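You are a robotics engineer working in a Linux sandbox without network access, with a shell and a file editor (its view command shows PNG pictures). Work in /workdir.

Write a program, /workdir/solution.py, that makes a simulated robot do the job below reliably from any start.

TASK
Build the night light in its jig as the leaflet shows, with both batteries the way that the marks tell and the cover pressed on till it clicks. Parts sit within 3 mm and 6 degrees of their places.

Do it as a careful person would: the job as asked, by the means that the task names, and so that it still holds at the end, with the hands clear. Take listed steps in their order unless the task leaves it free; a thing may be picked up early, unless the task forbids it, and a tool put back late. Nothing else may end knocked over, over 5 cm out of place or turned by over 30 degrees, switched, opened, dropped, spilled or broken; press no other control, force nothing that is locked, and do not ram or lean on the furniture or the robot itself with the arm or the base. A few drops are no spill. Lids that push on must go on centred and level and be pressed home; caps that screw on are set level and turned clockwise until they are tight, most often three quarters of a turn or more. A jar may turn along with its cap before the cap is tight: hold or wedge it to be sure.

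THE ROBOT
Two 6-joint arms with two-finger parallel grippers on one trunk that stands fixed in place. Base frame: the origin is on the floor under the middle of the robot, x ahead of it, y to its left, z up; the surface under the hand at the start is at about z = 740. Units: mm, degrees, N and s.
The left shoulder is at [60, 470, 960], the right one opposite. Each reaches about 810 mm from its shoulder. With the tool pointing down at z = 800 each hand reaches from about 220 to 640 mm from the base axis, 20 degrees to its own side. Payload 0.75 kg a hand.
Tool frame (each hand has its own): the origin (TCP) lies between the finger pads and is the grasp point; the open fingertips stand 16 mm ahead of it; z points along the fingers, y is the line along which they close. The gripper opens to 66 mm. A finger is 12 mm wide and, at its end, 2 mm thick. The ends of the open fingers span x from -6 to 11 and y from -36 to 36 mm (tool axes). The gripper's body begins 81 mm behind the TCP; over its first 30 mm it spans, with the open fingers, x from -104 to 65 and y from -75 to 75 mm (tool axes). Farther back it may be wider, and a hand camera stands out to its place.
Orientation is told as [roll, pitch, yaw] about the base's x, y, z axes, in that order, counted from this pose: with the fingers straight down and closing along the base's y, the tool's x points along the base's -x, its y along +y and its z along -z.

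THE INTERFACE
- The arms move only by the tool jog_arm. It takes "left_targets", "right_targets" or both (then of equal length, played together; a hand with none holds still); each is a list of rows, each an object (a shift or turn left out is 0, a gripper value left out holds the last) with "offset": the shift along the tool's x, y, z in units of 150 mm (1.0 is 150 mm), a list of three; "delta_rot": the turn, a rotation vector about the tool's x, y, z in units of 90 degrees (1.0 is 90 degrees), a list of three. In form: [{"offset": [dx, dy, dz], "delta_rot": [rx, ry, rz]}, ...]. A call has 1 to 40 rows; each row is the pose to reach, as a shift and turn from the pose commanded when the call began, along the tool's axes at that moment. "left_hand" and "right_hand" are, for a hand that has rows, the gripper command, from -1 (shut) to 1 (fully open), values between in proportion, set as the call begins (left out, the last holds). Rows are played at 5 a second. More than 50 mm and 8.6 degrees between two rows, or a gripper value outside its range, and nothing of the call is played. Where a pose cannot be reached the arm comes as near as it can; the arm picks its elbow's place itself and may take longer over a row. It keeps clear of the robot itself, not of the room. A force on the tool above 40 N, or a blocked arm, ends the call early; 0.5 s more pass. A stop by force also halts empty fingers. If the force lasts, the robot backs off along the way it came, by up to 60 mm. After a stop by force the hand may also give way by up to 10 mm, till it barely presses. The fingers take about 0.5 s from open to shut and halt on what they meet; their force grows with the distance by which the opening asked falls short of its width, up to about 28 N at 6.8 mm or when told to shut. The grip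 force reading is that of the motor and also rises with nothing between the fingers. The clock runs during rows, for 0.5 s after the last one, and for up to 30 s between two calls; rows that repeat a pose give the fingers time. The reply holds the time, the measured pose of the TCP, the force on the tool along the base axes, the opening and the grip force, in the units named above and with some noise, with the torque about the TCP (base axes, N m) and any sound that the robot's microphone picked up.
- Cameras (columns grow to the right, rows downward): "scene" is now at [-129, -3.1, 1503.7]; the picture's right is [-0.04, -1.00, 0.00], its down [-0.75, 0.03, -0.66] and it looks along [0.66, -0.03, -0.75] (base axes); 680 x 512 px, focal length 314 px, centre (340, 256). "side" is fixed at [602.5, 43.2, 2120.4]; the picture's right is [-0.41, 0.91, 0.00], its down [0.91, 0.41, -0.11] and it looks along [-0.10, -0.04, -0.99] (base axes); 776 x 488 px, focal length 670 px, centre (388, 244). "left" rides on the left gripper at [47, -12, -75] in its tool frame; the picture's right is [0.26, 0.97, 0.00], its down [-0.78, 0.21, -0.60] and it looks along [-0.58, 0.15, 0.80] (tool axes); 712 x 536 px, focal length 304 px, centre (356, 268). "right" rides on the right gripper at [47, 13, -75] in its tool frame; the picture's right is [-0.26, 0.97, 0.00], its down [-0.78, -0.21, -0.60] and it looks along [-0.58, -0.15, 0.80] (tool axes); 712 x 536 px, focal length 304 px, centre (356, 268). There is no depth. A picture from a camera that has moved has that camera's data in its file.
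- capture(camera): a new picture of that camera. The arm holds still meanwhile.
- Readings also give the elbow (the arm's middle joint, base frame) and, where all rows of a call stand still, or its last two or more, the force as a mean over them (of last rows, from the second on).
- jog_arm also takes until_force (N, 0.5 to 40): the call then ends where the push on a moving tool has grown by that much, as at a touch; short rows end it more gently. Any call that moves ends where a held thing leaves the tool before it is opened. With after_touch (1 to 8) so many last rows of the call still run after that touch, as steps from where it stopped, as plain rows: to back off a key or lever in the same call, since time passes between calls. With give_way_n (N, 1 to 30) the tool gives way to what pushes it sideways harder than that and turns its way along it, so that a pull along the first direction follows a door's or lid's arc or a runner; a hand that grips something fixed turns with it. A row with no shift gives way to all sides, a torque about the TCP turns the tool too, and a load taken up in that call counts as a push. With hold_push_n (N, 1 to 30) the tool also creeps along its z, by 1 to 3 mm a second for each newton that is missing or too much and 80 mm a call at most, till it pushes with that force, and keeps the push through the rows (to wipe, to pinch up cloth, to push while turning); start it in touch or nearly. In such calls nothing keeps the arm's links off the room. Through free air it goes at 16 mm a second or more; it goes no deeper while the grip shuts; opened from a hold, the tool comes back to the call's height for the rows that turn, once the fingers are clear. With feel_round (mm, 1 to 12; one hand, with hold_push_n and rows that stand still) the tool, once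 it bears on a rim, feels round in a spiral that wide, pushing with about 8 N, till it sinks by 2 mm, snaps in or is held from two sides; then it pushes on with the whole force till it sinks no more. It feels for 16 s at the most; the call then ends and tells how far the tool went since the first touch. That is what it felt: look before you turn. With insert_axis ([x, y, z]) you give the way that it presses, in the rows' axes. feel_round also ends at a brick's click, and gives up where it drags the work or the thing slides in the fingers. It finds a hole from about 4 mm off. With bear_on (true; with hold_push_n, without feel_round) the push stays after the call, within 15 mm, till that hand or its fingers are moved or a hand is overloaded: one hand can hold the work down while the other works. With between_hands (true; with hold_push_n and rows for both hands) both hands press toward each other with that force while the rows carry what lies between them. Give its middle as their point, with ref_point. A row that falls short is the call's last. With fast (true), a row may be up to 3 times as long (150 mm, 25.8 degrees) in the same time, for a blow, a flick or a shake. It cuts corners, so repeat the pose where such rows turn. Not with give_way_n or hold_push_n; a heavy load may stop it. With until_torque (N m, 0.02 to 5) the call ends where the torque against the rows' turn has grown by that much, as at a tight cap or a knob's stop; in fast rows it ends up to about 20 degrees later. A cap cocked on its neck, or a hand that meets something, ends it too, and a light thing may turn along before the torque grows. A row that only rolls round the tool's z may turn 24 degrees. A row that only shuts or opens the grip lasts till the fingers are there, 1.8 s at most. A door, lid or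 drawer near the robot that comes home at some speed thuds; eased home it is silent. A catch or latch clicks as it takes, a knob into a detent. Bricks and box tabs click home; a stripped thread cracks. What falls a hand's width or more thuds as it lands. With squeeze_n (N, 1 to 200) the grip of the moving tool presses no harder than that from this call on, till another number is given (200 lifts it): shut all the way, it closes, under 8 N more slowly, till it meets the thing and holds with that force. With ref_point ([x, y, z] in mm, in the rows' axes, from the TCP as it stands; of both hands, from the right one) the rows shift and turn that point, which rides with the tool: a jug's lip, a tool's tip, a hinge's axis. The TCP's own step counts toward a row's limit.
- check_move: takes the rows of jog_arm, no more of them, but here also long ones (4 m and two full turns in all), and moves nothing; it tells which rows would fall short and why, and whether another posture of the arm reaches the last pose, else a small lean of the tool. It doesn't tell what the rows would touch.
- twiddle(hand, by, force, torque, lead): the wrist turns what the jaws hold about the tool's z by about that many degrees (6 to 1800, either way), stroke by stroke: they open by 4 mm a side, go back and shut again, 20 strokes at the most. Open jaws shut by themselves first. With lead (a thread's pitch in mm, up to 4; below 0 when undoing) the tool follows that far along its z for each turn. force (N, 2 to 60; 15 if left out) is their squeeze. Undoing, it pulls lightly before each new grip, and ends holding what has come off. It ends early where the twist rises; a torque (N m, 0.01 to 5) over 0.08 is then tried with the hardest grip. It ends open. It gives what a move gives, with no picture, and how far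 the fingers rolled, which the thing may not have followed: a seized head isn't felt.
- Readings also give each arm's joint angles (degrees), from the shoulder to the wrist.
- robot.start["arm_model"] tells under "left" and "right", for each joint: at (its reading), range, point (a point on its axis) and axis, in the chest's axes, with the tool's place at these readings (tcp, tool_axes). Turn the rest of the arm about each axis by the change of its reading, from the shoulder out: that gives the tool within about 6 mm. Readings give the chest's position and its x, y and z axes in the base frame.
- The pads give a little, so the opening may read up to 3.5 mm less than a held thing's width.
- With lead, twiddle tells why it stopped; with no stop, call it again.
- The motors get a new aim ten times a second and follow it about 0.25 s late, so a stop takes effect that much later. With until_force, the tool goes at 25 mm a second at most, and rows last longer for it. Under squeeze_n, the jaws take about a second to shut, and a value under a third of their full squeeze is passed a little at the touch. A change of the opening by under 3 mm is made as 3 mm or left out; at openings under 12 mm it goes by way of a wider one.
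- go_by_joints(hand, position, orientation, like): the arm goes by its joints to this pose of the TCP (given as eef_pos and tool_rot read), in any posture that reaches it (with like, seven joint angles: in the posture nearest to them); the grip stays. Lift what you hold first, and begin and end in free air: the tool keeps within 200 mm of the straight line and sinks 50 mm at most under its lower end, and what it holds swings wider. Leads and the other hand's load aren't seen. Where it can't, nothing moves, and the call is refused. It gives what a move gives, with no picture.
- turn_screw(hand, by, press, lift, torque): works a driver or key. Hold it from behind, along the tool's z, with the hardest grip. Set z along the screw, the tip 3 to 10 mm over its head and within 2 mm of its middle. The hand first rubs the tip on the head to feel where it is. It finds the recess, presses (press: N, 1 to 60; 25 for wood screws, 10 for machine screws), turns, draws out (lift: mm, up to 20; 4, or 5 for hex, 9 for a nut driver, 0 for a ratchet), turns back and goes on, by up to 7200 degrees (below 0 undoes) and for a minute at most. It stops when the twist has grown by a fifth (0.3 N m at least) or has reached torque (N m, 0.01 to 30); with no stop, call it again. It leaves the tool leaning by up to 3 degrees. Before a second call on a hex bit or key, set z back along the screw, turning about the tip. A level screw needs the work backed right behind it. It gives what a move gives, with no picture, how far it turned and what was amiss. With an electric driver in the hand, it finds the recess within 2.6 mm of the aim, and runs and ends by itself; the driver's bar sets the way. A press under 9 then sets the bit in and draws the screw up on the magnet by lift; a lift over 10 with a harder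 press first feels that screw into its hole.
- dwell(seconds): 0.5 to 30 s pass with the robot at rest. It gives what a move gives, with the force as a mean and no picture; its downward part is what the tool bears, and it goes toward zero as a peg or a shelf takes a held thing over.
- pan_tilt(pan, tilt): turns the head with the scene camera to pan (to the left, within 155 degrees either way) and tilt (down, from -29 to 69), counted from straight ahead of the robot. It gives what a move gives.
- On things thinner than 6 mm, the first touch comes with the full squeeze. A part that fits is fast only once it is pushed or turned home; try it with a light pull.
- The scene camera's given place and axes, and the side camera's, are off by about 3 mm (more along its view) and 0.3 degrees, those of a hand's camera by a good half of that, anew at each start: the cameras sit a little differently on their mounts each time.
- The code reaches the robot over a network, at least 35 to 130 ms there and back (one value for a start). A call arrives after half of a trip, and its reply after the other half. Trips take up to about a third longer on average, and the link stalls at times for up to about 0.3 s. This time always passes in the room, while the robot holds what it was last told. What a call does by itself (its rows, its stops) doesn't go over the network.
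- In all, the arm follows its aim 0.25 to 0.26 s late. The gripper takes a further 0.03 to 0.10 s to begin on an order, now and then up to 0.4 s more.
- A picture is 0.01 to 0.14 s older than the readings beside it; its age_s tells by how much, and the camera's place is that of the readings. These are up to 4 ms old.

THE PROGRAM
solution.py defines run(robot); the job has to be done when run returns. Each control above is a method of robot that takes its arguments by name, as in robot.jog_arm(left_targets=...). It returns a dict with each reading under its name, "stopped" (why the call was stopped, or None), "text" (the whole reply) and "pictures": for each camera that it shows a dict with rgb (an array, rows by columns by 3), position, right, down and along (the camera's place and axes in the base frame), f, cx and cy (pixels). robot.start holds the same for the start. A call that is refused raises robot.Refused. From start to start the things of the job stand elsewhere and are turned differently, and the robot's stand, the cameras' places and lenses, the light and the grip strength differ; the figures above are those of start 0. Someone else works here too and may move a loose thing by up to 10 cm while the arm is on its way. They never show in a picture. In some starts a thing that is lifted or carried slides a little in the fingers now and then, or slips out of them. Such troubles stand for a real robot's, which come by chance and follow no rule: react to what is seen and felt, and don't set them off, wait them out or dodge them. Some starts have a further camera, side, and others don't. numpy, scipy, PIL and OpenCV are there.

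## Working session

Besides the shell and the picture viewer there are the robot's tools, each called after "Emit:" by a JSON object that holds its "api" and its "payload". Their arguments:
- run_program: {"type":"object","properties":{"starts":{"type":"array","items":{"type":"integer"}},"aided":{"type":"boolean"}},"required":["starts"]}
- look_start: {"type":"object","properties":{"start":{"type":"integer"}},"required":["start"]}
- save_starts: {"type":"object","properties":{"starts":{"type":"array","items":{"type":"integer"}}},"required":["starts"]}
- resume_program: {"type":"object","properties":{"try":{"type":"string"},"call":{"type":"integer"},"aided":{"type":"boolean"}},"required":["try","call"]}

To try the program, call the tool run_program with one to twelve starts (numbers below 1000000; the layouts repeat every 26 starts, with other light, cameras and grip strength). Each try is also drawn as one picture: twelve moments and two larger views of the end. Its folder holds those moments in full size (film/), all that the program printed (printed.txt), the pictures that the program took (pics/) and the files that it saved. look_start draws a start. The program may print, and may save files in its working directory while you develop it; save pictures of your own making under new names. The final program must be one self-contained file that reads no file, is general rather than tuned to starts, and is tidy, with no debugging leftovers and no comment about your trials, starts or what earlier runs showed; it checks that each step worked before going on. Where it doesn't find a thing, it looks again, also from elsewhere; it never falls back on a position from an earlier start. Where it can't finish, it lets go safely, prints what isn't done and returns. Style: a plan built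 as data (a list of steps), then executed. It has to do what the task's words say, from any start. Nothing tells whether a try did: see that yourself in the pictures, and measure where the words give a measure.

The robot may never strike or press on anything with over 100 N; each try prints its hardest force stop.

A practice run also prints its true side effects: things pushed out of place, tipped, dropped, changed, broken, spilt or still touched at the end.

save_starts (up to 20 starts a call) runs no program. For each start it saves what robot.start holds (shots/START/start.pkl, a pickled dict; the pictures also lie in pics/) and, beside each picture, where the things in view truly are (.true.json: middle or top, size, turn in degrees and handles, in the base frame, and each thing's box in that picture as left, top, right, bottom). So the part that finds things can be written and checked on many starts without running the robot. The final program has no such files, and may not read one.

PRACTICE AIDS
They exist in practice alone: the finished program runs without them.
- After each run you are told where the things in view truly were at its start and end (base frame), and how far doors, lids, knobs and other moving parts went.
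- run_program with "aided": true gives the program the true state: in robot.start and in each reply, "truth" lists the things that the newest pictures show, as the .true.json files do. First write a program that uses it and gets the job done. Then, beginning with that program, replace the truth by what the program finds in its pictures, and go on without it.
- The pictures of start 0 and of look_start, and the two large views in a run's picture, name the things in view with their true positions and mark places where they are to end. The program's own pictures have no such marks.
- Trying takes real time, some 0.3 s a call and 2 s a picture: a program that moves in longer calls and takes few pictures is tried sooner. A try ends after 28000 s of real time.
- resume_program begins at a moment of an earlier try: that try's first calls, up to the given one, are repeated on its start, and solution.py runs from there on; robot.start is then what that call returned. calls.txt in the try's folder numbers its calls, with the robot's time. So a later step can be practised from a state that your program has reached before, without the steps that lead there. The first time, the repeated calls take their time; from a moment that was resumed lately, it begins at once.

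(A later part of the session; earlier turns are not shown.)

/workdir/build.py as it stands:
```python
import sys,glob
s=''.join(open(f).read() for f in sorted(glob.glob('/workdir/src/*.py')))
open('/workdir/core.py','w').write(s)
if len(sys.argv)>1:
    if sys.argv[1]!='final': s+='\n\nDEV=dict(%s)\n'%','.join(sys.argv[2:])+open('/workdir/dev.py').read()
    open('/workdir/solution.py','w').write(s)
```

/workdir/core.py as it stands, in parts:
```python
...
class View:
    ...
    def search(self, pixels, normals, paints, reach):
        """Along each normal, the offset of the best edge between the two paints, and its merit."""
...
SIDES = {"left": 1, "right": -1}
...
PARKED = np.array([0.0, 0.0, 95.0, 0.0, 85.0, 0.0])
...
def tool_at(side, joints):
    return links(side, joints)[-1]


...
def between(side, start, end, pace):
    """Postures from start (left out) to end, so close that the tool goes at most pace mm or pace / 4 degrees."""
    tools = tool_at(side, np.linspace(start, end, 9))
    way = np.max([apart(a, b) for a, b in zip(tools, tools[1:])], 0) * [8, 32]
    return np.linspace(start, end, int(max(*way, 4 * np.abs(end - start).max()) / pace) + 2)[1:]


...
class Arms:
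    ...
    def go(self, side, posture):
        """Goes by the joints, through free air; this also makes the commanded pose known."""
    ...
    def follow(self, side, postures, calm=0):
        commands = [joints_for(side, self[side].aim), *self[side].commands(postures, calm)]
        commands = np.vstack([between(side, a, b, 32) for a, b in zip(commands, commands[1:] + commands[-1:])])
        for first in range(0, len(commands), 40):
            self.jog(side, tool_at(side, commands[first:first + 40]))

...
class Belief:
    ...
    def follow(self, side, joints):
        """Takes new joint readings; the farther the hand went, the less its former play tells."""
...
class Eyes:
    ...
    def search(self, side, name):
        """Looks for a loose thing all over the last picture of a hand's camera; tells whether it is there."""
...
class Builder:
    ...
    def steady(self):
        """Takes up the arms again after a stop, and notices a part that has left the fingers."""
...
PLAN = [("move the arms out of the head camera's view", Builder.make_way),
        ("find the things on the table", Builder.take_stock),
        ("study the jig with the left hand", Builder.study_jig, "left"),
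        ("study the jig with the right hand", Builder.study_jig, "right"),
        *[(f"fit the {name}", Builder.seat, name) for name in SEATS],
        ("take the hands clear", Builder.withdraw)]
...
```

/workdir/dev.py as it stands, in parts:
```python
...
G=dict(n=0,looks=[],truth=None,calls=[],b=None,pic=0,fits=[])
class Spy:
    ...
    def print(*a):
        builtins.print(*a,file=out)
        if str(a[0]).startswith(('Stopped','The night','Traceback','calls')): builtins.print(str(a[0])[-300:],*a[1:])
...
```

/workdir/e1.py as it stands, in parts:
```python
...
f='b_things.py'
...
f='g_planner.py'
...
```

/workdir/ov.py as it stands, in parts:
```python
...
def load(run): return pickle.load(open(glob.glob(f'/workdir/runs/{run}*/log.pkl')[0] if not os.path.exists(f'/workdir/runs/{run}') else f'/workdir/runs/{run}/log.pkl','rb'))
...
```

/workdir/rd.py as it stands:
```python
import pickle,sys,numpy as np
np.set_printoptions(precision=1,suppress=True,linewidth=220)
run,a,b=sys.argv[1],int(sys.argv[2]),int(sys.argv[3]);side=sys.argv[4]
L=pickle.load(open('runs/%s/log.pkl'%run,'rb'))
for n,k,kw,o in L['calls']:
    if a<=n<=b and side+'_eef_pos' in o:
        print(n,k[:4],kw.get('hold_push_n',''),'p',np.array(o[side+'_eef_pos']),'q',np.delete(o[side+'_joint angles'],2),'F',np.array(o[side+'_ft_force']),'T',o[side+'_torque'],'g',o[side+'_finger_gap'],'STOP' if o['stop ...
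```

Emit:
{"api": "run_program", "payload": {"starts": [40,34,32,28], "aided": true}}

```text
start 40: the program ran to its end; ended at 111 s after 56 calls; force stops 0; side effects: none; picture: runs/020_start40/film.png
truly, at the start (base frame, mm): light bar middle [600.0, 210.0, 759.0], turned -90.0 degrees; meadow pane middle [535.0, -300.0, 776.0], turned -90.0 degrees; mountain pane middle [600.0, -300.0, 795.0], turned -90.0 degrees; sun pane middle [665.0, -300.0, 814.0], turned -90.0 degrees; battery middle [446.0, -53.0, 747.0], turned 100.0 degrees; battery middle [662.0, 211.0, 755.0], turned -12.0 degrees; wooden cover middle [454.0, 207.0, 766.0], turned 73.0 degrees; night light chassis middle [590.0, -50.0, 764.0], turned -90.0 degrees
truly, at the end (base frame, mm): light bar middle [600.0, 210.0, 759.0], turned -90.0 degrees; meadow pane middle [535.0, -300.0, 776.0], turned -90.0 degrees; mountain pane middle [600.0, -300.0, 795.0], turned -90.0 degrees; sun pane middle [665.0, -300.0, 814.0], turned -90.0 degrees; battery middle [446.0, -53.0, 747.0], turned 100.0 degrees; battery middle [662.0, 211.0, 755.0], turned -12.0 degrees; wooden cover middle [454.0, 207.0, 766.0], turned 73.0 degrees
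calls left -10 64.6(3) 66.8(7) 68.0(20) 68.1(31) 68.2(21)
calls left 20 63.9(17) 66.5(9) 68.1(15) 68.2(24) 68.3(33)
calls left 32 63.5(16) 66.6(12) 67.9(6) 68.5(14) 68.6(14)
calls left 42 63.7(17) 66.1(3) 67.8(11) 68.9(7) 68.9(16)
calls right -10 63.8(18) 66.9(19) 68.7(19) 69.9(7) 70.4(4)
calls right 20 63.8(18) 67.1(17) 68.5(7) 69.8(4) 70.3(4)
calls right 32 63.7(19) 66.4(3) 68.1(2) 70.1(2) 70.1(4)
calls right 42 63.8(19) 66.7(11) 68.0(6) 69.8(6) 70.2(4)
The night light is built.
calls 56 pictures 0 real 143 cpu 1 MB 105

start 34: the program ran to its end; ended at 110 s after 56 calls; force stops 0; side effects: none; picture: runs/020_start34/film.png
truly, at the start (base frame, mm): light bar middle [600.0, 210.0, 759.0], turned -90.0 degrees; meadow pane middle [535.0, -300.0, 776.0], turned -90.0 degrees; mountain pane middle [600.0, -300.0, 795.0], turned -90.0 degrees; sun pane middle [665.0, -300.0, 814.0], turned -90.0 degrees; battery middle [412.0, 53.0, 747.0], turned 42.0 degrees; battery middle [437.0, -106.0, 747.0], turned 114.0 degrees; wooden cover middle [470.0, 224.0, 767.0], turned -81.0 degrees; night light chassis middle [590.0, -50.0, 764.0], turned -90.0 degrees
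truly, at the end (base frame, mm): light bar middle [600.0, 210.0, 759.0], turned -90.0 degrees; meadow pane middle [535.0, -300.0, 776.0], turned -90.0 degrees; mountain pane middle [600.0, -300.0, 795.0], turned -90.0 degrees; sun pane middle [649.0, -277.0, 829.0], turned -94.0 degrees; battery middle [412.0, 53.0, 747.0], turned 42.0 degrees; battery middle [437.0, -106.0, 747.0], turned 114.0 degrees; wooden cover middle [470.0, 224.0, 767.0], turned -81.0 degrees
calls left -10 64.3(18) 67.0(12) 68.5(19) 69.4(5) 69.3(35)
calls left 20 63.9(18) 66.8(19) 68.4(11) 69.3(17) 69.3(28)
calls left 32 63.5(19) 67.0(5) 68.4(13) 69.5(5) 69.5(20)
calls left 42 63.3(17) 66.3(9) 68.1(18) 69.7(19) 69.7(25)
calls right -10 64.0(15) 66.7(4) 68.5(18) 69.3(4) 70.7(18)
calls right 20 63.7(17) 66.4(10) 67.9(8) 69.9(12) 70.1(4)
calls right 32 63.9(18) 67.0(14) 68.0(4) 69.2(3) 69.9(3)
calls right 42 63.8(18) 67.3(19) 67.8(4) 69.4(5) 70.4(15)
The night light is built.
calls 56 pictures 0 real 143 cpu 1 MB 105

start 32: the program ran to its end; ended at 109 s after 56 calls; force stops 0; side effects: none; picture: runs/020_start32/film.png
truly, at the start (base frame, mm): light bar middle [600.0, 260.0, 759.0], turned -90.0 degrees; meadow pane middle [535.0, -250.0, 776.0], turned -90.0 degrees; mountain pane middle [600.0, -250.0, 795.0], turned -90.0 degrees; sun pane middle [665.0, -250.0, 814.0], turned -90.0 degrees; battery middle [453.0, 90.0, 747.0], turned 44.0 degrees; battery middle [473.0, -106.0, 747.0], turned 133.0 degrees; wooden cover middle [670.0, 260.0, 769.0], turned -90.0 degrees
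truly, at the end (base frame, mm): light bar middle [600.0, 260.0, 759.0], turned -90.0 degrees; meadow pane middle [535.0, -250.0, 776.0], turned -90.0 degrees; mountain pane middle [600.0, -250.0, 795.0], turned -90.0 degrees; sun pane middle [671.0, -251.0, 814.0], turned -90.0 degrees; battery middle [453.0, 90.0, 747.0], turned 44.0 degrees; battery middle [473.0, -106.0, 747.0], turned 133.0 degrees; wooden cover middle [670.0, 260.0, 769.0], turned -90.0 degrees
calls left -10 64.0(18) 67.3(17) 68.0(4) 69.9(13) 70.8(17)
calls left 20 63.4(18) 66.5(14) 68.4(19) 69.9(2) 70.2(12)
calls left 32 63.4(12) 66.4(13) 67.9(11) 69.5(10) 70.1(15)
calls left 42 63.3(19) 66.1(9) 68.0(18) 69.4(3) 70.2(6)
calls right -10 63.5(14) 67.1(11) 68.4(4) 70.1(15) 70.2(3)
calls right 20 63.5(19) 67.0(8) 68.7(18) 70.1(10) 70.2(6)
calls right 32 63.3(18) 66.4(19) 67.9(11) 69.0(4) 70.3(19)
calls right 42 64.2(20) 66.8(5) 68.3(14) 69.5(3) 69.9(4)
The night light is built.
calls 56 pictures 0 real 145 cpu 1 MB 105

start 28: the program ran to its end; ended at 110 s after 56 calls; force stops 0; side effects: none; picture: runs/020_start28/film.png
truly, at the start (base frame, mm): light bar middle [550.0, 260.0, 759.0], turned -90.0 degrees; meadow pane middle [485.0, -250.0, 776.0], turned -90.0 degrees; mountain pane middle [550.0, -250.0, 795.0], turned -90.0 degrees; sun pane middle [615.0, -250.0, 814.0], turned -90.0 degrees; battery middle [532.0, 146.0, 747.0], turned 170.0 degrees; battery middle [478.0, 407.0, 747.0], turned -132.0 degrees; wooden cover middle [654.0, 302.0, 769.0], turned -111.0 degrees; night light chassis middle [540.0, 0.0, 764.0], turned -90.0 degrees
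truly, at the end (base frame, mm): light bar middle [550.0, 260.0, 759.0], turned -90.0 degrees; meadow pane middle [485.0, -250.0, 776.0], turned -90.0 degrees; mountain pane middle [550.0, -250.0, 795.0], turned -90.0 degrees; sun pane middle [621.0, -250.0, 814.0], turned -90.0 degrees; battery middle [532.0, 146.0, 747.0], turned 170.0 degrees; battery middle [478.0, 407.0, 747.0], turned -132.0 degrees; wooden cover middle [654.0, 302.0, 769.0], turned -111.0 degrees
calls left -10 63.4(18) 66.6(2) 68.8(6) 69.4(6) 69.4(21)
calls left 20 63.7(13) 66.6(14) 68.2(11) 69.1(23) 69.2(20)
calls left 32 63.7(13) 66.6(6) 68.1(15) 69.4(3) 69.4(19)
calls left 42 63.7(19) 66.5(4) 68.1(5) 69.4(3) 69.6(4)
calls right -10 63.6(4) 66.7(6) 68.5(7) 69.7(5) 70.3(10)
calls right 20 63.7(17) 66.7(9) 67.9(17) 68.3(13) 68.3(15)
calls right 32 63.4(9) 66.4(4) 68.0(9) 69.5(8) 70.2(10)
calls right 42 63.9(5) 66.6(6) 68.0(4) 69.5(3) 70.6(17)
The night light is built.
calls 56 pictures 0 real 145 cpu 1 MB 105
```

```bash
cd /workdir && cat > exp.py <<'E'
def sweep():
    def probe(b):
        for side in SIDES:
            for q3,q5 in ((36,20),(50,20)):
                try:
                    b.steady()
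                    b.arms.follow(side, between(side, b.arms[side].joints, np.array([-12, 45, 50, 0, 20, 0.]), 24))
                    out=[]
                    for q2 in (63, 65, 66.5, 68, 69.3, 70.6):
                        b.arms.follow(side, between(side, b.arms[side].sent, np.array([-12, q2, q3, 0, q5-(q3-36)*0.6, 0.]), 14))
                        out.append('%.1f(%.0f)'%(b.arms[side].joints[1], np.linalg.norm(G['reply'][side+'_ft_force'])))
                except Trouble as t: out.append('STOP')
                print('calls', side, q3, *out)
            b.steady();b.arms.follow(side, between(side, b.arms[side].joints, np.array([-12, 30, 60, 0, 40, 0.]), 24));b.arms.go(side, PARKED)
        return True
    PLAN[1:]=[('probe',probe)]
E
python - <<'E'
from core import *
for q3,q5 in((36,20),(50,11.6)): print(tool_at('left',np.array([-12,70.6,q3,0,q5,0.]))[:3,3])
E
python build.py dev "patch='sweep'"
```

```text
[794.31094412 626.08260948 798.28236234]
[753.56313819 617.42139596 716.19995368]
```

```bash
cd /workdir && sed -i 's/((36,20),(50,20))/((36,14),)/' exp.py && python build.py dev "patch='sweep'"
```

```text
(no output)
```

Emit:
{"api": "run_program", "payload": {"starts": [40,34,32,29,30,36,38,39,42,49,50,52], "aided": true}}

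```text
start 40: the program ran to its end; ended at 41 s after 22 calls; force stops 1, the hardest at 40 N; side effects: none; picture: runs/021_start40/film.png
truly, at the start (base frame, mm): light bar middle [600.0, 210.0, 759.0], turned -90.0 degrees; meadow pane middle [535.0, -300.0, 776.0], turned -90.0 degrees; mountain pane middle [600.0, -300.0, 795.0], turned -90.0 degrees; sun pane middle [665.0, -300.0, 814.0], turned -90.0 degrees; battery middle [446.0, -53.0, 747.0], turned 100.0 degrees; battery middle [662.0, 211.0, 755.0], turned -12.0 degrees; wooden cover middle [454.0, 207.0, 766.0], turned 73.0 degrees; night light chassis middle [590.0, -50.0, 764.0], turned -90.0 degrees
truly, at the end (base frame, mm): light bar middle [600.0, 210.0, 759.0], turned -90.0 degrees; meadow pane middle [535.0, -300.0, 776.0], turned -90.0 degrees; mountain pane middle [600.0, -300.0, 795.0], turned -90.0 degrees; sun pane middle [665.0, -300.0, 814.0], turned -90.0 degrees; battery middle [446.0, -53.0, 747.0], turned 100.0 degrees; battery middle [662.0, 211.0, 755.0], turned -12.0 degrees; wooden cover middle [454.0, 207.0, 766.0], turned 73.0 degrees
calls left 36 62.8(19) 64.6(6) 65.8(16) 67.1(8) STOP
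calls right 36 63.7(21) 65.5(15) 66.7(4) 67.9(4) 69.3(4) 70.5(6)
The night light is built.
calls 22 pictures 0 real 56 cpu 1 MB 105

start 34: the program ran to its end; ended at 42 s after 22 calls; force stops 0; side effects: none; picture: runs/021_start34/film.png
truly, at the start (base frame, mm): light bar middle [600.0, 210.0, 759.0], turned -90.0 degrees; meadow pane middle [535.0, -300.0, 776.0], turned -90.0 degrees; mountain pane middle [600.0, -300.0, 795.0], turned -90.0 degrees; sun pane middle [665.0, -300.0, 814.0], turned -90.0 degrees; battery middle [412.0, 53.0, 747.0], turned 42.0 degrees; battery middle [437.0, -106.0, 747.0], turned 114.0 degrees; wooden cover middle [470.0, 224.0, 767.0], turned -81.0 degrees; night light chassis middle [590.0, -50.0, 764.0], turned -90.0 degrees
truly, at the end (base frame, mm): light bar middle [600.0, 210.0, 759.0], turned -90.0 degrees; meadow pane middle [535.0, -300.0, 776.0], turned -90.0 degrees; mountain pane middle [600.0, -300.0, 795.0], turned -90.0 degrees; sun pane middle [665.0, -300.0, 814.0], turned -90.0 degrees; battery middle [412.0, 53.0, 747.0], turned 42.0 degrees; battery middle [437.0, -106.0, 747.0], turned 114.0 degrees; wooden cover middle [470.0, 224.0, 767.0], turned -81.0 degrees
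calls left 36 62.5(20) 64.4(16) 65.9(11) 67.6(13) 68.5(29) 68.7(21)
calls right 36 62.7(16) 65.0(13) 66.4(18) 67.6(6) 68.9(4) 70.1(4)
The night light is built.
calls 22 pictures 0 real 58 cpu 1 MB 105

start 32: the program ran to its end; ended at 41 s after 22 calls; force stops 0; side effects: none; picture: runs/021_start32/film.png
truly, at the start (base frame, mm): light bar middle [600.0, 260.0, 759.0], turned -90.0 degrees; meadow pane middle [535.0, -250.0, 776.0], turned -90.0 degrees; mountain pane middle [600.0, -250.0, 795.0], turned -90.0 degrees; sun pane middle [665.0, -250.0, 814.0], turned -90.0 degrees; battery middle [453.0, 90.0, 747.0], turned 44.0 degrees; battery middle [473.0, -106.0, 747.0], turned 133.0 degrees; wooden cover middle [670.0, 260.0, 769.0], turned -90.0 degrees
truly, at the end (base frame, mm): light bar middle [600.0, 260.0, 759.0], turned -90.0 degrees; meadow pane middle [535.0, -250.0, 776.0], turned -90.0 degrees; mountain pane middle [600.0, -250.0, 795.0], turned -90.0 degrees; sun pane middle [665.0, -250.0, 814.0], turned -90.0 degrees; battery middle [453.0, 90.0, 747.0], turned 44.0 degrees; battery middle [473.0, -106.0, 747.0], turned 133.0 degrees; wooden cover middle [670.0, 260.0, 769.0], turned -90.0 degrees
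calls left 36 62.0(20) 64.8(16) 66.1(17) 67.6(12) 69.2(20) 70.1(4)
calls right 36 62.7(21) 64.7(17) 65.8(4) 67.3(4) 69.0(15) 70.1(3)
The night light is built.
calls 22 pictures 0 real 58 cpu 1 MB 105

start 29: the program ran to its end; ended at 43 s after 22 calls; force stops 0; side effects: none; picture: runs/021_start29/film.png
truly, at the start (base frame, mm): light bar middle [550.0, 160.0, 759.0], turned -90.0 degrees; meadow pane middle [485.0, -350.0, 776.0], turned -90.0 degrees; mountain pane middle [550.0, -350.0, 795.0], turned -90.0 degrees; sun pane middle [615.0, -350.0, 814.0], turned -90.0 degrees; battery middle [423.0, 218.0, 752.0], turned -3.0 degrees; battery middle [365.0, -81.0, 747.0], turned 43.0 degrees; wooden cover middle [680.0, 274.0, 765.0], turned -27.0 degrees; night light chassis middle [540.0, -100.0, 764.0], turned -90.0 degrees
truly, at the end (base frame, mm): light bar middle [550.0, 160.0, 759.0], turned -90.0 degrees; meadow pane middle [485.0, -350.0, 776.0], turned -90.0 degrees; mountain pane middle [550.0, -350.0, 795.0], turned -90.0 degrees; sun pane middle [615.0, -350.0, 814.0], turned -90.0 degrees; battery middle [423.0, 218.0, 752.0], turned -3.0 degrees; battery middle [365.0, -81.0, 747.0], turned 43.0 degrees; wooden cover middle [680.0, 274.0, 765.0], turned -27.0 degrees
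calls left 36 62.9(18) 65.0(9) 66.2(3) 67.9(6) 68.8(4) 70.0(18)
calls right 36 62.4(18) 64.5(14) 66.5(21) 68.1(15) 69.3(11) 70.0(3)
The night light is built.
calls 22 pictures 0 real 61 cpu 1 MB 105

start 30: the program ran to its end; ended at 43 s after 22 calls; force stops 0; side effects: none; picture: runs/021_start30/film.png
truly, at the start (base frame, mm): light bar middle [550.0, 260.0, 759.0], turned -90.0 degrees; meadow pane middle [485.0, -250.0, 776.0], turned -90.0 degrees; mountain pane middle [550.0, -250.0, 795.0], turned -90.0 degrees; sun pane middle [615.0, -250.0, 814.0], turned -90.0 degrees; battery middle [406.0, 96.0, 747.0], turned 153.0 degrees; battery middle [681.0, 96.0, 747.0], turned 64.0 degrees; wooden cover middle [620.0, 260.0, 769.0], turned -90.0 degrees
truly, at the end (base frame, mm): light bar middle [550.0, 260.0, 759.0], turned -90.0 degrees; meadow pane middle [485.0, -250.0, 776.0], turned -90.0 degrees; mountain pane middle [550.0, -250.0, 795.0], turned -90.0 degrees; sun pane middle [615.0, -250.0, 814.0], turned -90.0 degrees; battery middle [406.0, 96.0, 747.0], turned 153.0 degrees; battery middle [681.0, 96.0, 747.0], turned 64.0 degrees; wooden cover middle [620.0, 260.0, 769.0], turned -90.0 degrees
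calls left 36 62.7(19) 64.4(8) 66.0(7) 67.3(11) 69.2(19) 70.0(4)
calls right 36 62.3(19) 64.1(12) 65.7(10) 67.4(6) 68.7(21) 69.8(6)
The night light is built.
calls 22 pictures 0 real 57 cpu 1 MB 105

start 36: the program ran to its end; ended at 43 s after 22 calls; force stops 0; side effects: none; picture: runs/021_start36/film.png
truly, at the start (base frame, mm): light bar middle [550.0, 260.0, 759.0], turned -90.0 degrees; meadow pane middle [485.0, -250.0, 776.0], turned -90.0 degrees; mountain pane middle [550.0, -250.0, 795.0], turned -90.0 degrees; sun pane middle [615.0, -250.0, 814.0], turned -90.0 degrees; battery middle [442.0, 35.0, 747.0], turned 23.0 degrees; battery middle [420.0, 221.0, 752.0], turned -5.0 degrees; wooden cover middle [618.0, 288.0, 769.0], turned 96.0 degrees; night light chassis middle [540.0, 0.0, 764.0], turned -90.0 degrees
truly, at the end (base frame, mm): light bar middle [550.0, 260.0, 759.0], turned -90.0 degrees; meadow pane middle [485.0, -250.0, 776.0], turned -90.0 degrees; mountain pane middle [550.0, -250.0, 795.0], turned -90.0 degrees; sun pane middle [615.0, -250.0, 814.0], turned -90.0 degrees; battery middle [442.0, 35.0, 747.0], turned 23.0 degrees; battery middle [420.0, 221.0, 752.0], turned -5.0 degrees; wooden cover middle [618.0, 288.0, 769.0], turned 96.0 degrees
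calls left 36 62.1(19) 64.6(20) 65.7(6) 67.5(11) 68.7(9) 70.0(9)
calls right 36 62.2(21) 64.6(7) 66.3(9) 67.8(11) 68.9(2) 70.1(4)
The night light is built.
calls 22 pictures 0 real 61 cpu 1 MB 105

start 38: the program ran to its end; ended at 41 s after 22 calls; force stops 0; side effects: none; picture: runs/021_start38/film.png
truly, at the start (base frame, mm): light bar middle [550.0, 160.0, 759.0], turned -90.0 degrees; meadow pane middle [485.0, -350.0, 776.0], turned -90.0 degrees; mountain pane middle [550.0, -350.0, 795.0], turned -90.0 degrees; sun pane middle [615.0, -350.0, 814.0], turned -90.0 degrees; battery middle [572.0, 321.0, 747.0], turned -75.0 degrees; battery middle [477.0, -157.0, 747.0], turned 61.0 degrees; wooden cover middle [649.0, 140.0, 769.0], turned -109.0 degrees; night light chassis middle [540.0, -100.0, 764.0], turned -90.0 degrees
truly, at the end (base frame, mm): light bar middle [550.0, 160.0, 759.0], turned -90.0 degrees; meadow pane middle [485.0, -350.0, 776.0], turned -90.0 degrees; mountain pane middle [550.0, -350.0, 795.0], turned -90.0 degrees; sun pane middle [615.0, -350.0, 814.0], turned -90.0 degrees; battery middle [572.0, 321.0, 747.0], turned -75.0 degrees; battery middle [477.0, -157.0, 747.0], turned 61.0 degrees; wooden cover middle [649.0, 140.0, 769.0], turned -109.0 degrees
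calls left 36 62.8(13) 65.0(20) 66.9(18) 68.3(3) 68.8(9) 70.1(17)
calls right 36 62.2(10) 64.6(20) 66.4(17) 67.8(8) 68.9(8) 70.3(16)
The night light is built.
calls 22 pictures 0 real 57 cpu 1 MB 105

start 39: the program ran to its end; ended at 43 s after 22 calls; force stops 0; side effects: none; picture: runs/021_start39/film.png
truly, at the start (base frame, mm): light bar middle [550.0, 310.0, 759.0], turned -90.0 degrees; meadow pane middle [485.0, -200.0, 776.0], turned -90.0 degrees; mountain pane middle [550.0, -200.0, 795.0], turned -90.0 degrees; sun pane middle [615.0, -200.0, 814.0], turned -90.0 degrees; battery middle [367.0, 121.0, 747.0], turned -23.0 degrees; battery middle [503.0, 353.0, 755.0], turned 98.0 degrees; wooden cover middle [620.0, 310.0, 769.0], turned -90.0 degrees; night light chassis middle [540.0, 50.0, 764.0], turned -90.0 degrees
truly, at the end (base frame, mm): light bar middle [550.0, 310.0, 759.0], turned -90.0 degrees; meadow pane middle [485.0, -200.0, 776.0], turned -90.0 degrees; mountain pane middle [550.0, -200.0, 795.0], turned -90.0 degrees; sun pane middle [615.0, -200.0, 814.0], turned -90.0 degrees; battery middle [367.0, 121.0, 747.0], turned -23.0 degrees; battery middle [503.0, 353.0, 755.0], turned 98.0 degrees; wooden cover middle [620.0, 310.0, 769.0], turned -90.0 degrees
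calls left 36 62.4(18) 64.4(3) 66.1(12) 67.6(6) 68.9(20) 70.3(7)
calls right 36 62.4(19) 64.4(5) 66.1(6) 67.4(5) 68.8(17) 70.1(19)
The night light is built.
calls 22 pictures 0 real 59 cpu 1 MB 105

start 42: the program ran to its end; ended at 41 s after 22 calls; force stops 0; side effects: none; picture: runs/021_start42/film.png
truly, at the start (base frame, mm): light bar middle [550.0, 310.0, 759.0], turned -90.0 degrees; meadow pane middle [485.0, -200.0, 776.0], turned -90.0 degrees; mountain pane middle [550.0, -200.0, 795.0], turned -90.0 degrees; sun pane middle [615.0, -200.0, 814.0], turned -90.0 degrees; battery middle [620.0, 245.0, 755.0], turned -6.0 degrees; battery middle [736.0, 304.0, 747.0], turned 103.0 degrees; wooden cover middle [335.0, 29.0, 761.0], turned -67.0 degrees; night light chassis middle [540.0, 50.0, 764.0], turned -90.0 degrees
truly, at the end (base frame, mm): light bar middle [550.0, 310.0, 759.0], turned -90.0 degrees; meadow pane middle [485.0, -200.0, 776.0], turned -90.0 degrees; mountain pane middle [550.0, -200.0, 795.0], turned -90.0 degrees; sun pane middle [615.0, -200.0, 814.0], turned -90.0 degrees; battery middle [620.0, 245.0, 755.0], turned -6.0 degrees; battery middle [736.0, 304.0, 747.0], turned 103.0 degrees; wooden cover middle [335.0, 29.0, 761.0], turned -67.0 degrees
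calls left 36 62.4(22) 64.4(19) 66.3(9) 67.2(5) 68.7(18) 68.8(35)
calls right 36 62.2(18) 64.4(15) 65.9(4) 67.7(20) 68.7(9) 69.7(8)
The night light is built.
calls 22 pictures 0 real 55 cpu 1 MB 105

start 49: the program ran to its end; ended at 42 s after 22 calls; force stops 0; side effects: none; picture: runs/021_start49/film.png
truly, at the start (base frame, mm): light bar middle [550.0, 260.0, 759.0], turned -90.0 degrees; meadow pane middle [485.0, -250.0, 776.0], turned -90.0 degrees; mountain pane middle [550.0, -250.0, 795.0], turned -90.0 degrees; sun pane middle [615.0, -250.0, 814.0], turned -90.0 degrees; battery middle [692.0, 266.0, 747.0], turned 154.0 degrees; battery middle [608.0, 252.0, 755.0], turned 88.0 degrees; wooden cover middle [326.0, 59.0, 761.0], turned 171.0 degrees; night light chassis middle [540.0, 0.0, 764.0], turned -90.0 degrees
truly, at the end (base frame, mm): light bar middle [550.0, 260.0, 759.0], turned -90.0 degrees; meadow pane middle [485.0, -250.0, 776.0], turned -90.0 degrees; mountain pane middle [550.0, -250.0, 795.0], turned -90.0 degrees; sun pane middle [615.0, -250.0, 814.0], turned -90.0 degrees; battery middle [692.0, 266.0, 747.0], turned 154.0 degrees; battery middle [608.0, 252.0, 755.0], turned 88.0 degrees; wooden cover middle [326.0, 59.0, 761.0], turned 171.0 degrees
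calls left 36 62.4(17) 64.1(10) 65.8(16) 67.2(3) 68.6(9) 70.0(13)
calls right 36 62.2(19) 64.3(11) 66.1(15) 67.2(3) 68.7(11) 70.3(20)
The night light is built.
calls 22 pictures 0 real 56 cpu 1 MB 105

start 50: the program ran to its end; ended at 42 s after 22 calls; force stops 0; side effects: none; picture: runs/021_start50/film.png
truly, at the start (base frame, mm): light bar middle [550.0, 260.0, 759.0], turned -90.0 degrees; meadow pane middle [485.0, -250.0, 776.0], turned -90.0 degrees; mountain pane middle [550.0, -250.0, 795.0], turned -90.0 degrees; sun pane middle [615.0, -250.0, 814.0], turned -90.0 degrees; battery middle [428.0, 55.0, 747.0], turned -21.0 degrees; battery middle [656.0, 128.0, 747.0], turned -98.0 degrees; wooden cover middle [632.0, 301.0, 769.0], turned -89.0 degrees; night light chassis middle [540.0, 0.0, 764.0], turned -90.0 degrees
truly, at the end (base frame, mm): light bar middle [550.0, 260.0, 759.0], turned -90.0 degrees; meadow pane middle [485.0, -250.0, 776.0], turned -90.0 degrees; mountain pane middle [550.0, -250.0, 795.0], turned -90.0 degrees; sun pane middle [615.0, -250.0, 814.0], turned -90.0 degrees; battery middle [428.0, 55.0, 747.0], turned -21.0 degrees; battery middle [656.0, 128.0, 747.0], turned -98.0 degrees; wooden cover middle [632.0, 301.0, 769.0], turned -89.0 degrees
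calls left 36 62.6(22) 64.7(17) 66.1(13) 67.8(22) 68.8(7) 70.3(18)
calls right 36 62.7(21) 64.4(9) 65.9(2) 67.6(9) 68.8(10) 69.9(3)
The night light is built.
calls 22 pictures 0 real 56 cpu 1 MB 105

start 52: the program ran to its end; ended at 42 s after 22 calls; force stops 0; side effects: none; picture: runs/021_start52/film.png
truly, at the start (base frame, mm): light bar middle [550.0, 260.0, 759.0], turned -90.0 degrees; meadow pane middle [485.0, -250.0, 776.0], turned -90.0 degrees; mountain pane middle [550.0, -250.0, 795.0], turned -90.0 degrees; sun pane middle [615.0, -250.0, 814.0], turned -90.0 degrees; battery middle [443.0, 81.0, 747.0], turned 162.0 degrees; battery middle [453.0, 10.0, 747.0], turned -8.0 degrees; wooden cover middle [620.0, 260.0, 769.0], turned -89.0 degrees; night light chassis middle [540.0, 0.0, 764.0], turned -90.0 degrees
truly, at the end (base frame, mm): light bar middle [550.0, 260.0, 759.0], turned -90.0 degrees; meadow pane middle [485.0, -250.0, 776.0], turned -90.0 degrees; mountain pane middle [550.0, -250.0, 795.0], turned -90.0 degrees; sun pane middle [615.0, -250.0, 814.0], turned -90.0 degrees; battery middle [443.0, 81.0, 747.0], turned 162.0 degrees; battery middle [453.0, 10.0, 747.0], turned -8.0 degrees; wooden cover middle [620.0, 260.0, 769.0], turned -89.0 degrees
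calls left 36 62.6(22) 64.1(3) 65.8(5) 67.2(8) 68.7(12) 70.2(19)
calls right 36 62.4(12) 63.7(4) 65.6(18) 67.6(19) 68.7(3) 70.4(21)
The night light is built.
calls 22 pictures 0 real 55 cpu 1 MB 105
```

```bash
cd /workdir && python rd.py 019_start29 98 114 right | cut -c1-140; python rd.py 019_start42 106 123 left | cut -c1-140; python - <<'E'
import pickle
for r in('019_start29','019_start42','019_start52','019_start32'):
    L=pickle.load(open('/workdir/runs/%s/log.pkl'%r,'rb'))
    last=None
    for l in L['looks']:
        t=[(x['name'],[round(c,1) for c in x['centre']]) for x in l['truth'] or [] if x['name']=='battery' and x['centre'][2]<772 and x['centre'][2]>760 and x['centre'][0]>530 and abs(x['centre'][1])<140]
        if t and t!=last and l['n']<170: print(r,l['n'],t);last=t
print(L['looks'][-1]['truth'])
E
```

```text
99 jog_  p [ 540.3 -136.4  798.6] q [ 33.5  58.2  45.3   4.   74.6 126. ] F [-1.8 -1.6  1.8] T [-0.03, 0.07, 0.05] g 12.6  
102 jog_  p [ 540.2 -134.5  796.1] q [ 33.6  58.3  45.5   4.1  74.  126.1] F [1.4 1.1 2. ] T [-0.08, 0.05, -0.05] g 12.6  
105 jog_  p [ 540.8 -134.9  786. ] q [ 33.6  59.2  45.9   4.   72.7 126.1] F [1.7 0.7 2.6] T [-0.02, 0.12, -0.11] g 12.6  
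106 jog_  p [ 539.9 -135.5  781.4] q [ 33.6  59.6  45.9   3.9  72.6 126.1] F [-7.  -4.3  3.1] T [-0.02, 0.09, -0.05] g 12.6  
107 jog_  p [ 541.1 -134.8  780.2] q [ 33.6  59.8  45.7   4.   72.2 125.9] F [-11.6  -7.6   5.3] T [0.04, -0.15, -0.14] g 12.6  
108 jog_  p [ 541.  -134.8  776.6] q [ 33.6  60.2  45.5   4.   72.1 125.8] F [-10.6  -6.8   5.8] T [-0.1, 0.09, -0.1] g 12.6  
111 jog_ 6 p [ 541.4 -134.7  775.1] q [ 33.5  60.3  45.6   4.2  71.8 125.6] F [4.7 2.1 8.5] T [-0.17, 0.15, -0.04] g 12.6  
112 jog_ 11 p [ 541.4 -134.7  775. ] q [ 33.5  60.   46.4   4.3  71.1 125.6] F [ 2.4  0.7 13.9] T [-0.19, 0.19, -0.03] g 12.6  
113 go_b  p [ 541.3 -134.7  775.1] q [ 33.5  60.   46.3   4.3  71.2 125.6] F [ 0.1 -0.8 -0.5] T [0.1, -0.09, 0.0] g 12.6  
114 jog_  p [ 541.  -134.9  775.2] q [ 33.5  60.   46.3   4.3  71.3 125.6] F [-2.5 -2.  -1.3] T [0.05, -0.07, -0.02] g 20.7  
107 jog_  p [531.3  21.5 797.3] q [ 40.4  59.9  45.4  13.   54.3 121. ] F [-3.7  3.3  1.4] T [-0.12, -0.05, 0.02] g 12.4  
110 jog_  p [531.1  21.4 796.2] q [ 40.4  59.8  45.6  13.1  54.1 121.1] F [ 2.1 -2.4  3. ] T [0.11, 0.07, 0.06] g 12.4  
113 jog_  p [530.7  21.8 783.6] q [ 40.4  61.   45.7  13.2  53.  120.6] F [-4.6  3.   2. ] T [-0.01, -0.04, 0.07] g 12.4  
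114 jog_  p [531.1  21.1 781.5] q [ 40.4  61.2  45.7  13.4  52.6 120.3] F [ 2.3 -1.6  3.2] T [0.09, 0.08, 0.04] g 12.4  
115 jog_  p [530.8  21.8 778.8] q [ 40.4  61.4  46.   13.4  52.3 120.3] F [-9.   8.1  5.4] T [0.1, 0.04, 0.05] g 12.4  
116 jog_  p [531.3  21.5 777.5] q [ 40.3  61.5  45.9  13.6  52.  120.2] F [-12.   10.    7.3] T [0.1, 0.05, 0.07] g 12.4  
117 jog_  p [531.9  20.9 775. ] q [ 40.3  62.   45.5  13.7  51.9 120.1] F [-11.8   9.3   7.6] T [0.05, 0.14, 0.02] g 12.4  
120 jog_ 6 p [532.2  20.8 772.8] q [ 40.3  62.1  45.8  14.   51.2 119.7] F [ 2.6 -1.6  8.5] T [0.12, 0.21, 0.0] g 12.4  
121 jog_ 11 p [532.3  20.6 772.5] q [ 40.2  62.   46.3  14.3  50.7 119.4] F [ 1.6 -0.1 13.8] T [0.12, 0.32, -0.08] g 12.4  
122 go_b  p [532.1  20.9 772.8] q [ 40.2  61.9  46.4  14.3  50.7 119.3] F [ 2.5 -1.7  0.5] T [-0.08, -0.09, 0.03] g 12.4  
123 jog_  p [532.   20.9 773. ] q [ 40.2  61.9  46.4  14.4  50.8 119.3] F [ 2.9 -2.7 -0.5] T [0.07, -0.01, 0.07] g 20.5  
019_start29 75 [('battery', [540.0, -71.0, 770.0])]
019_start29 83 [('battery', [540.0, -71.0, 765.0])]
019_start29 109 [('battery', [541.0, -71.0, 765.0]), ('battery', [540.0, -129.0, 766.0])]
019_start29 110 [('battery', [541.0, -71.0, 765.0]), ('battery', [540.0, -129.0, 765.0])]
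019_start29 116 [('battery', [541.0, -71.0, 765.0]), ('battery', [541.0, -129.0, 765.0])]
019_start42 79 [('battery', [541.0, 78.0, 769.0])]
019_start42 88 [('battery', [541.0, 79.0, 766.0])]
019_start42 111 [('battery', [540.0, 79.0, 766.0])]
019_start42 118 [('battery', [540.0, 20.0, 767.0]), ('battery', [540.0, 79.0, 766.0])]
019_start42 119 [('battery', [540.0, 20.0, 766.0]), ('battery', [540.0, 79.0, 766.0])]
019_start42 125 [('battery', [541.0, 21.0, 765.0]), ('battery', [541.0, 79.0, 766.0])]
019_start52 58 [('battery', [541.0, 29.0, 765.0])]
019_start52 88 [('battery', [541.0, 28.0, 765.0]), ('battery', [541.0, -30.0, 769.0])]
019_start52 97 [('battery', [540.0, 29.0, 765.0]), ('battery', [540.0, -29.0, 765.0])]
019_start52 129 [('battery', [541.0, 29.0, 765.0]), ('battery', [541.0, -29.0, 765.0])]
019_start52 162 [('battery', [541.0, 28.0, 765.0]), ('battery', [541.0, -30.0, 765.0])]
019_start32 55 [('battery', [592.0, 28.0, 769.0])]
019_start32 63 [('battery', [590.0, 29.0, 765.0])]
019_start32 100 [('battery', [591.0, 29.0, 765.0]), ('battery', [591.0, -29.0, 770.0])]
019_start32 107 [('battery', [590.0, 29.0, 765.0]), ('battery', [590.0, -29.0, 765.0])]
[{'name': 'light bar', 'centre': [590.0, 0.0, 777.0], 'size': [152.0, 36.0, 7.0], 'yaw': -90.0, 'tilt': 0, 'foot_top_z': [773.0, 780.0]}, {'name': 'meadow pane', 'centre': [578.0, -1.0, 816.0], 'size': [120.0, 3.0, 60.0], 'yaw': -90.0, 'tilt': 0, 'foot_top_z': [786.0, 846.0]}, {'name': 'mountain pane', 'centre': [591.0, -1.0, 835.0], 'size': [120.0, 3.0, 98.0], 'yaw': -90.0, 'tilt': 0, 'foot_top_z': [786.0, 884.0]}, {'name': 'sun pane', 'centre': [598.0, -1.0, 853.0], 'size': [120.0, 3.0, 136.0], 'yaw': -90.0, 'tilt': 4, 'foot_top_z': [786.0, 921.0]}, {'name': 'battery', 'centre': [591.0, 28.0, 765.0], 'size':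 [50.0, 14.0, 14.0], 'yaw': -90.0, 'tilt': 14, 'foot_top_z': [756.0, 774.0]}, {'name': 'battery', 'centre': [591.0, -30.0, 765.0], 'size': [50.0, 14.0, 14.0], 'yaw': -90.0, 'tilt': 75, 'foot_top_z': [756.0, 774.0]}, {'name': 'wooden cover', 'centre': [591.0, -1.0, 777.0], 'size': [170.0, 56.0, 43.0], 'yaw': -90.0, 'tilt': 0, 'foot_top_z': [755.0, 798.0]}, {'name': 'night light chassis', 'centre': [590.0, -1.0, 764.0], 'size': [170.0, 56.0, 36.0], 'yaw': -90.0, 'tilt': 0, 'foot_top_z': [746.0, 782.0]}, {'name': 'leaflet', 'centre': [846.0, 23.0, 873.0], 'size': [420.0, 193.0, 265.0], 'yaw': -92.0, 'tilt': 0, 'foot_top_z': [740.0, 1005.0]}]
```

```bash
cd /workdir && python - <<'E'
import glob,re
for f in sorted(glob.glob('runs/01[6-9]*/dev.txt')):
    step='';out=[]
    for l in open(f):
        if l.startswith('=='): step=l.split()[3][:4] if len(l.split())>4 else ''
        m=re.search(r'!#\d+ jog_arm (\d*) .*heard: (\w+)',l)
        if m: out.append('%s:%s%s'%(step,m[1] or 'sink','' if m[2]=='snap' else m[2]))
        if 'pushed' in l and 'False' in l: out.append('%s:-'%step)
        if l.strip().startswith('plan cover'): out.append('(along %s)'%re.search('along (\S+)',l)[1])
    print(f[5:-8],' '.join(out))
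E
cat t_plan.py; ls shots | wc -l
```

```text
018_start26 firs:11 seco:- seco:8 (along 13) cove:24
018_start27 firs:6 seco:6
018_start36 firs:- firs:8 seco:11 (along 13) cove:24
018_start39 firs:11 seco:11 (along -2) cove:24
019_start28 firs:6 seco:11 (along 11) (along 22) cove:24
019_start29 firs:6 seco:- seco:- seco:- (along 10) (along -2) cove:24
019_start30 (along -2) firs:11 seco:- seco:8 (along 3) cove:24
019_start32 firs:11 seco:6 (along 70) cove:-
019_start34 firs:- firs:8 seco:6 (along 69) cove:- cove:24
019_start38 firs:sink seco:6 (along 46) (along 72) (along -2) cove:24
019_start40 firs:- firs:8 seco:6
019_start42 firs:11 seco:- seco:- seco:- (along -11) cove:24
019_start49 firs:11 seco:11 (along -10) cove:24
019_start50 firs:11 seco:- seco:14 (along 9) cove:24
019_start52 firs:sink seco:11 (along 9) cove:24
019_start53 firs:6 seco:11 (along -70) cove:- cove:24
from offline import *
import sys,resource
for i in map(int,sys.argv[1:]):
    s,arms,b,k,e,p,J=setup(i);print('==',i,J)
    t0=time.time()
    bats=sorted([n for n in BATTERIES if n in b.local],key=lambda n:-b.pose(n)[1,3])
    for n,pose in zip(BATTERIES,[b.pose(n) for n in bats]): b.put(n,pose,FIXED)
    for n,(base,place) in SEATS.items():
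        if n not in b.local: continue
        goal=b.pose(base)@place
        src=b.pose(n);c=p.first_carry(n,goal);txt=tell(c)
        if c and c.place is not None: b.put(n,c.place,FIXED);c=p.first_carry(n,goal);txt+=' -> '+tell(c)
        if c is None or c.cost>7 or '->' in txt: print('  ',n[:8],src[:3,3],'%.0f'%heading(src),txt)
        b.put(n,goal,FIXED)
    if time.time()-t0>12: print('   time %.1f'%(time.time()-t0))
print('MB',resource.getrusage(0).ru_maxrss/1e3)
26<stdin>:9: SyntaxWarning: invalid escape sequence '\S'
```

```bash
cd /workdir && cp -r src old/src3 && cat offline.py && cat src/a_geom.py | sed -n 1,110p
```

```text
import pickle,json,time,os
from core import *
np.set_printoptions(precision=1,suppress=True,linewidth=200)
class Fake:
    def __init__(s,start): s.start=start
def truth(i):
    T={}
    for c in('side','scene'):
        for t in json.load(open(f'/workdir/shots/{i}/pics/000_{c}.true.json'))['things']:
            n=t['name']
            if n=='battery':
                if any(T[k]['centre']==t['centre'] for k in T if k in BATTERIES): continue
                n=BATTERIES[BATTERIES[0] in T]
            T[{'wooden cover':'cover'}.get(n,n)]=t
    return T
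def setup(i):
    s=pickle.load(open(f'/workdir/shots/{i}/start.pkl','rb'))
    arms=Arms(Fake(s));b=Belief(arms);k=make_kinds();e=Eyes(arms,b,k);p=Planner(e)
    for side in SIDES: arms[side].joints=PARKED.copy();b.put(side+' camera',frame((47,-12.5*SIDES[side],-75)),MOUNT_ERROR,side+' hand')
    e.update();T=truth(i)
    m=T['mountain pane']['centre'] if 'mountain pane' in T else np.array(T['sun pane']['centre'])-[65,0,0]
    jx,jy=m[0]-10,m[1]+250
    b.put('jig',placed(jx,jy,740,-90),FIXED);b.put('tray',placed(jx+10,jy+260,740,-90),FIXED);b.put('rack',placed(jx+10,jy-250,740,-90),FIXED)
    for n,sl in zip(PANES,RACK_SLOTS): b.put(n,sl,IN_SLOT,'rack')
    b.put('light bar',placed(jx+10,jy+260,755.5,-90),FIXED)
    for n in BATTERIES+('cover',):
        if n not in T: continue
        t=T[n];P=placed(*t['centre'],t['yaw'])
        if n in BATTERIES: t['tilt']=17*(749<t['centre'][2]<754.5)
        if t['tilt']:
            tr=b.pose('tray');a=[k['tray'].hull[0].clearance(apply(inv(tr),apply(P,[sg*25,0,0]))*[1,1,0]-[0,0,0]) for sg in(-1,1)]
            d=[np.linalg.norm(apply(inv(tr),apply(P,[sg*25,0,0]))[:2]) for sg in(-1,1)]
            P=P@swing(1,t['tilt']*(1 if d[0]<d[1] else -1))
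        b.put(n,P@frame((0,0,-21.2*(n=='cover'))),FIXED)
    return s,arms,b,k,e,p,(jx,jy)
def tell(c):
    if c is None: return 'NONE'
    g=c.grip;tip=apply(g,[3,0,16])
    return '%s w%.0f/%.0f cost %.1f along %.0f z %.0f lean %.0f cam %s roll %.0f %s'%(c.side,c.width,c.opening,c.cost,tip[0],tip[2],np.degrees(np.arctan2(g[0,2]+g[1,2],-g[2,2])),'up' if g[2,0]>=0 else 'down',np.degrees(np.arcsin(c.stance[2,1]))+np.degrees(np.arcsin(abs(g[2,1]))),'' if c.place is None else 'REST %s %.0f'%(c.place[:2,3],heading(c.place)))
"""Builds the night light: two batteries, the light bar, the cover and three panes, in the leaflet's order.

The head camera finds the things roughly. The hand cameras then match shape models to the edges that they
see, and one Kalman filter holds the poses of all things together with the errors of both arms. While one
hand sets a part, the other hand's camera watches from the far side.
"""
from collections import Counter
from dataclasses import dataclass
from functools import lru_cache, partial
from itertools import permutations, product
from operator import attrgetter, itemgetter
from types import SimpleNamespace

import cv2
import numpy as np
from scipy.spatial.transform import Rotation

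# ---------------------------------------------------------------- geometry (mm, degrees)

X, Y, Z = np.eye(3)


def turn(vector):
    return Rotation.from_rotvec(vector, degrees=True).as_matrix()


def frame(position=(0, 0, 0), axes=np.eye(3)):
    pose = np.eye(4)
    pose[:3, :3], pose[:3, 3] = axes, position
    return pose


def inv(pose):
    return frame(-pose[:3, :3].T @ pose[:3, 3], pose[:3, :3].T)


def apply(pose, points):
    return np.asarray(points, float) @ pose[:3, :3].T + pose[:3, 3]


def to_twist(pose):
    return np.r_[pose[:3, 3], Rotation.from_matrix(pose[:3, :3]).as_rotvec(degrees=True)]


def from_twist(twist):
    return frame(twist[:3], turn(twist[3:]))


def swing(axis, degrees):
    """Turns about the x, y or z axis (0, 1, 2) for any array of angles."""
    angle = np.radians(degrees)
    pose = np.tile(np.eye(4), np.shape(angle) + (1, 1))
    i, j = (axis + 1) % 3, (axis + 2) % 3
    pose[..., i, i] = pose[..., j, j] = np.cos(angle)
    pose[..., j, i], pose[..., i, j] = np.sin(angle), -np.sin(angle)
    return pose


def placed(x, y, z, yaw=0.0):
    return frame((x, y, z)) @ swing(2, yaw)


def raised(pose, rise):
    return frame(rise * Z) @ pose


def adjoint(pose):
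    """Carries a small twist from a frame to the one in which that frame's pose is given."""
    axes = pose[:3, :3]
    return np.block([[axes, np.radians(np.cross(pose[:3, 3], axes.T).T)], [np.zeros((3, 3)), axes]])


def spread(*deviations):
    return np.diag(np.square(deviations, dtype=float))


def unit(vector):
    return vector / np.maximum(np.linalg.norm(vector, axis=-1, keepdims=True), 1e-12)


def apart(a, b):
    """Distance and angle between two poses."""
    twist = to_twist(inv(a) @ b)
    return np.linalg.norm(twist[:3]), np.linalg.norm(twist[3:])


def heading(pose):
    return np.degrees(np.arctan2(pose[1, 0], pose[0, 0]))


# ---------------------------------------------------------------- shapes

# Colours as shares of the table's white, and how far brightness (as a logarithm) and hue may stray.
PAINTS = {
    "table": ((0.85, 0.85, 0.85), 0.45, 0.045),
    "wood": ((0.82, 0.63, 0.37), 0.45, 0.045),
    "black": ((0.19, 0.19, 0.20), 0.55, 0.05),
    "red": ((0.95, 0.33, 0.26), 0.5, 0.12),
    "white": ((0.95, 0.95, 0.95), 0.4, 0.05),
    "metal": ((0.62, 0.60, 0.60), 0.6, 0.05),
    "brown": ((0.48, 0.32, 0.25), 0.5, 0.045),
    "slot": ((0.10, 0.08, 0.06), 0.6, 0.08),
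    "cell": ((0.17, 0.46, 0.28), 0.55, 0.07),
    "led": ((0.98, 0.80, 0.25), 0.35, 0.09),
    "green": ((0.30, 0.56, 0.26), 0.5, 0.06),
    "blue": ((0.22, 0.38, 0.75), 0.5, 0.08),
    "yellow": ((0.95, 0.77, 0.18), 0.45, 0.06),
    "glow": ((1.05, 1.02, 0.94), 0.1, 0.013),
    "steel": ((0.67, 0.61, 0.56), 0.16, 0.02),
    "paper": ((0.95, 0.95, 0.95), 0.14, 0.03),
```

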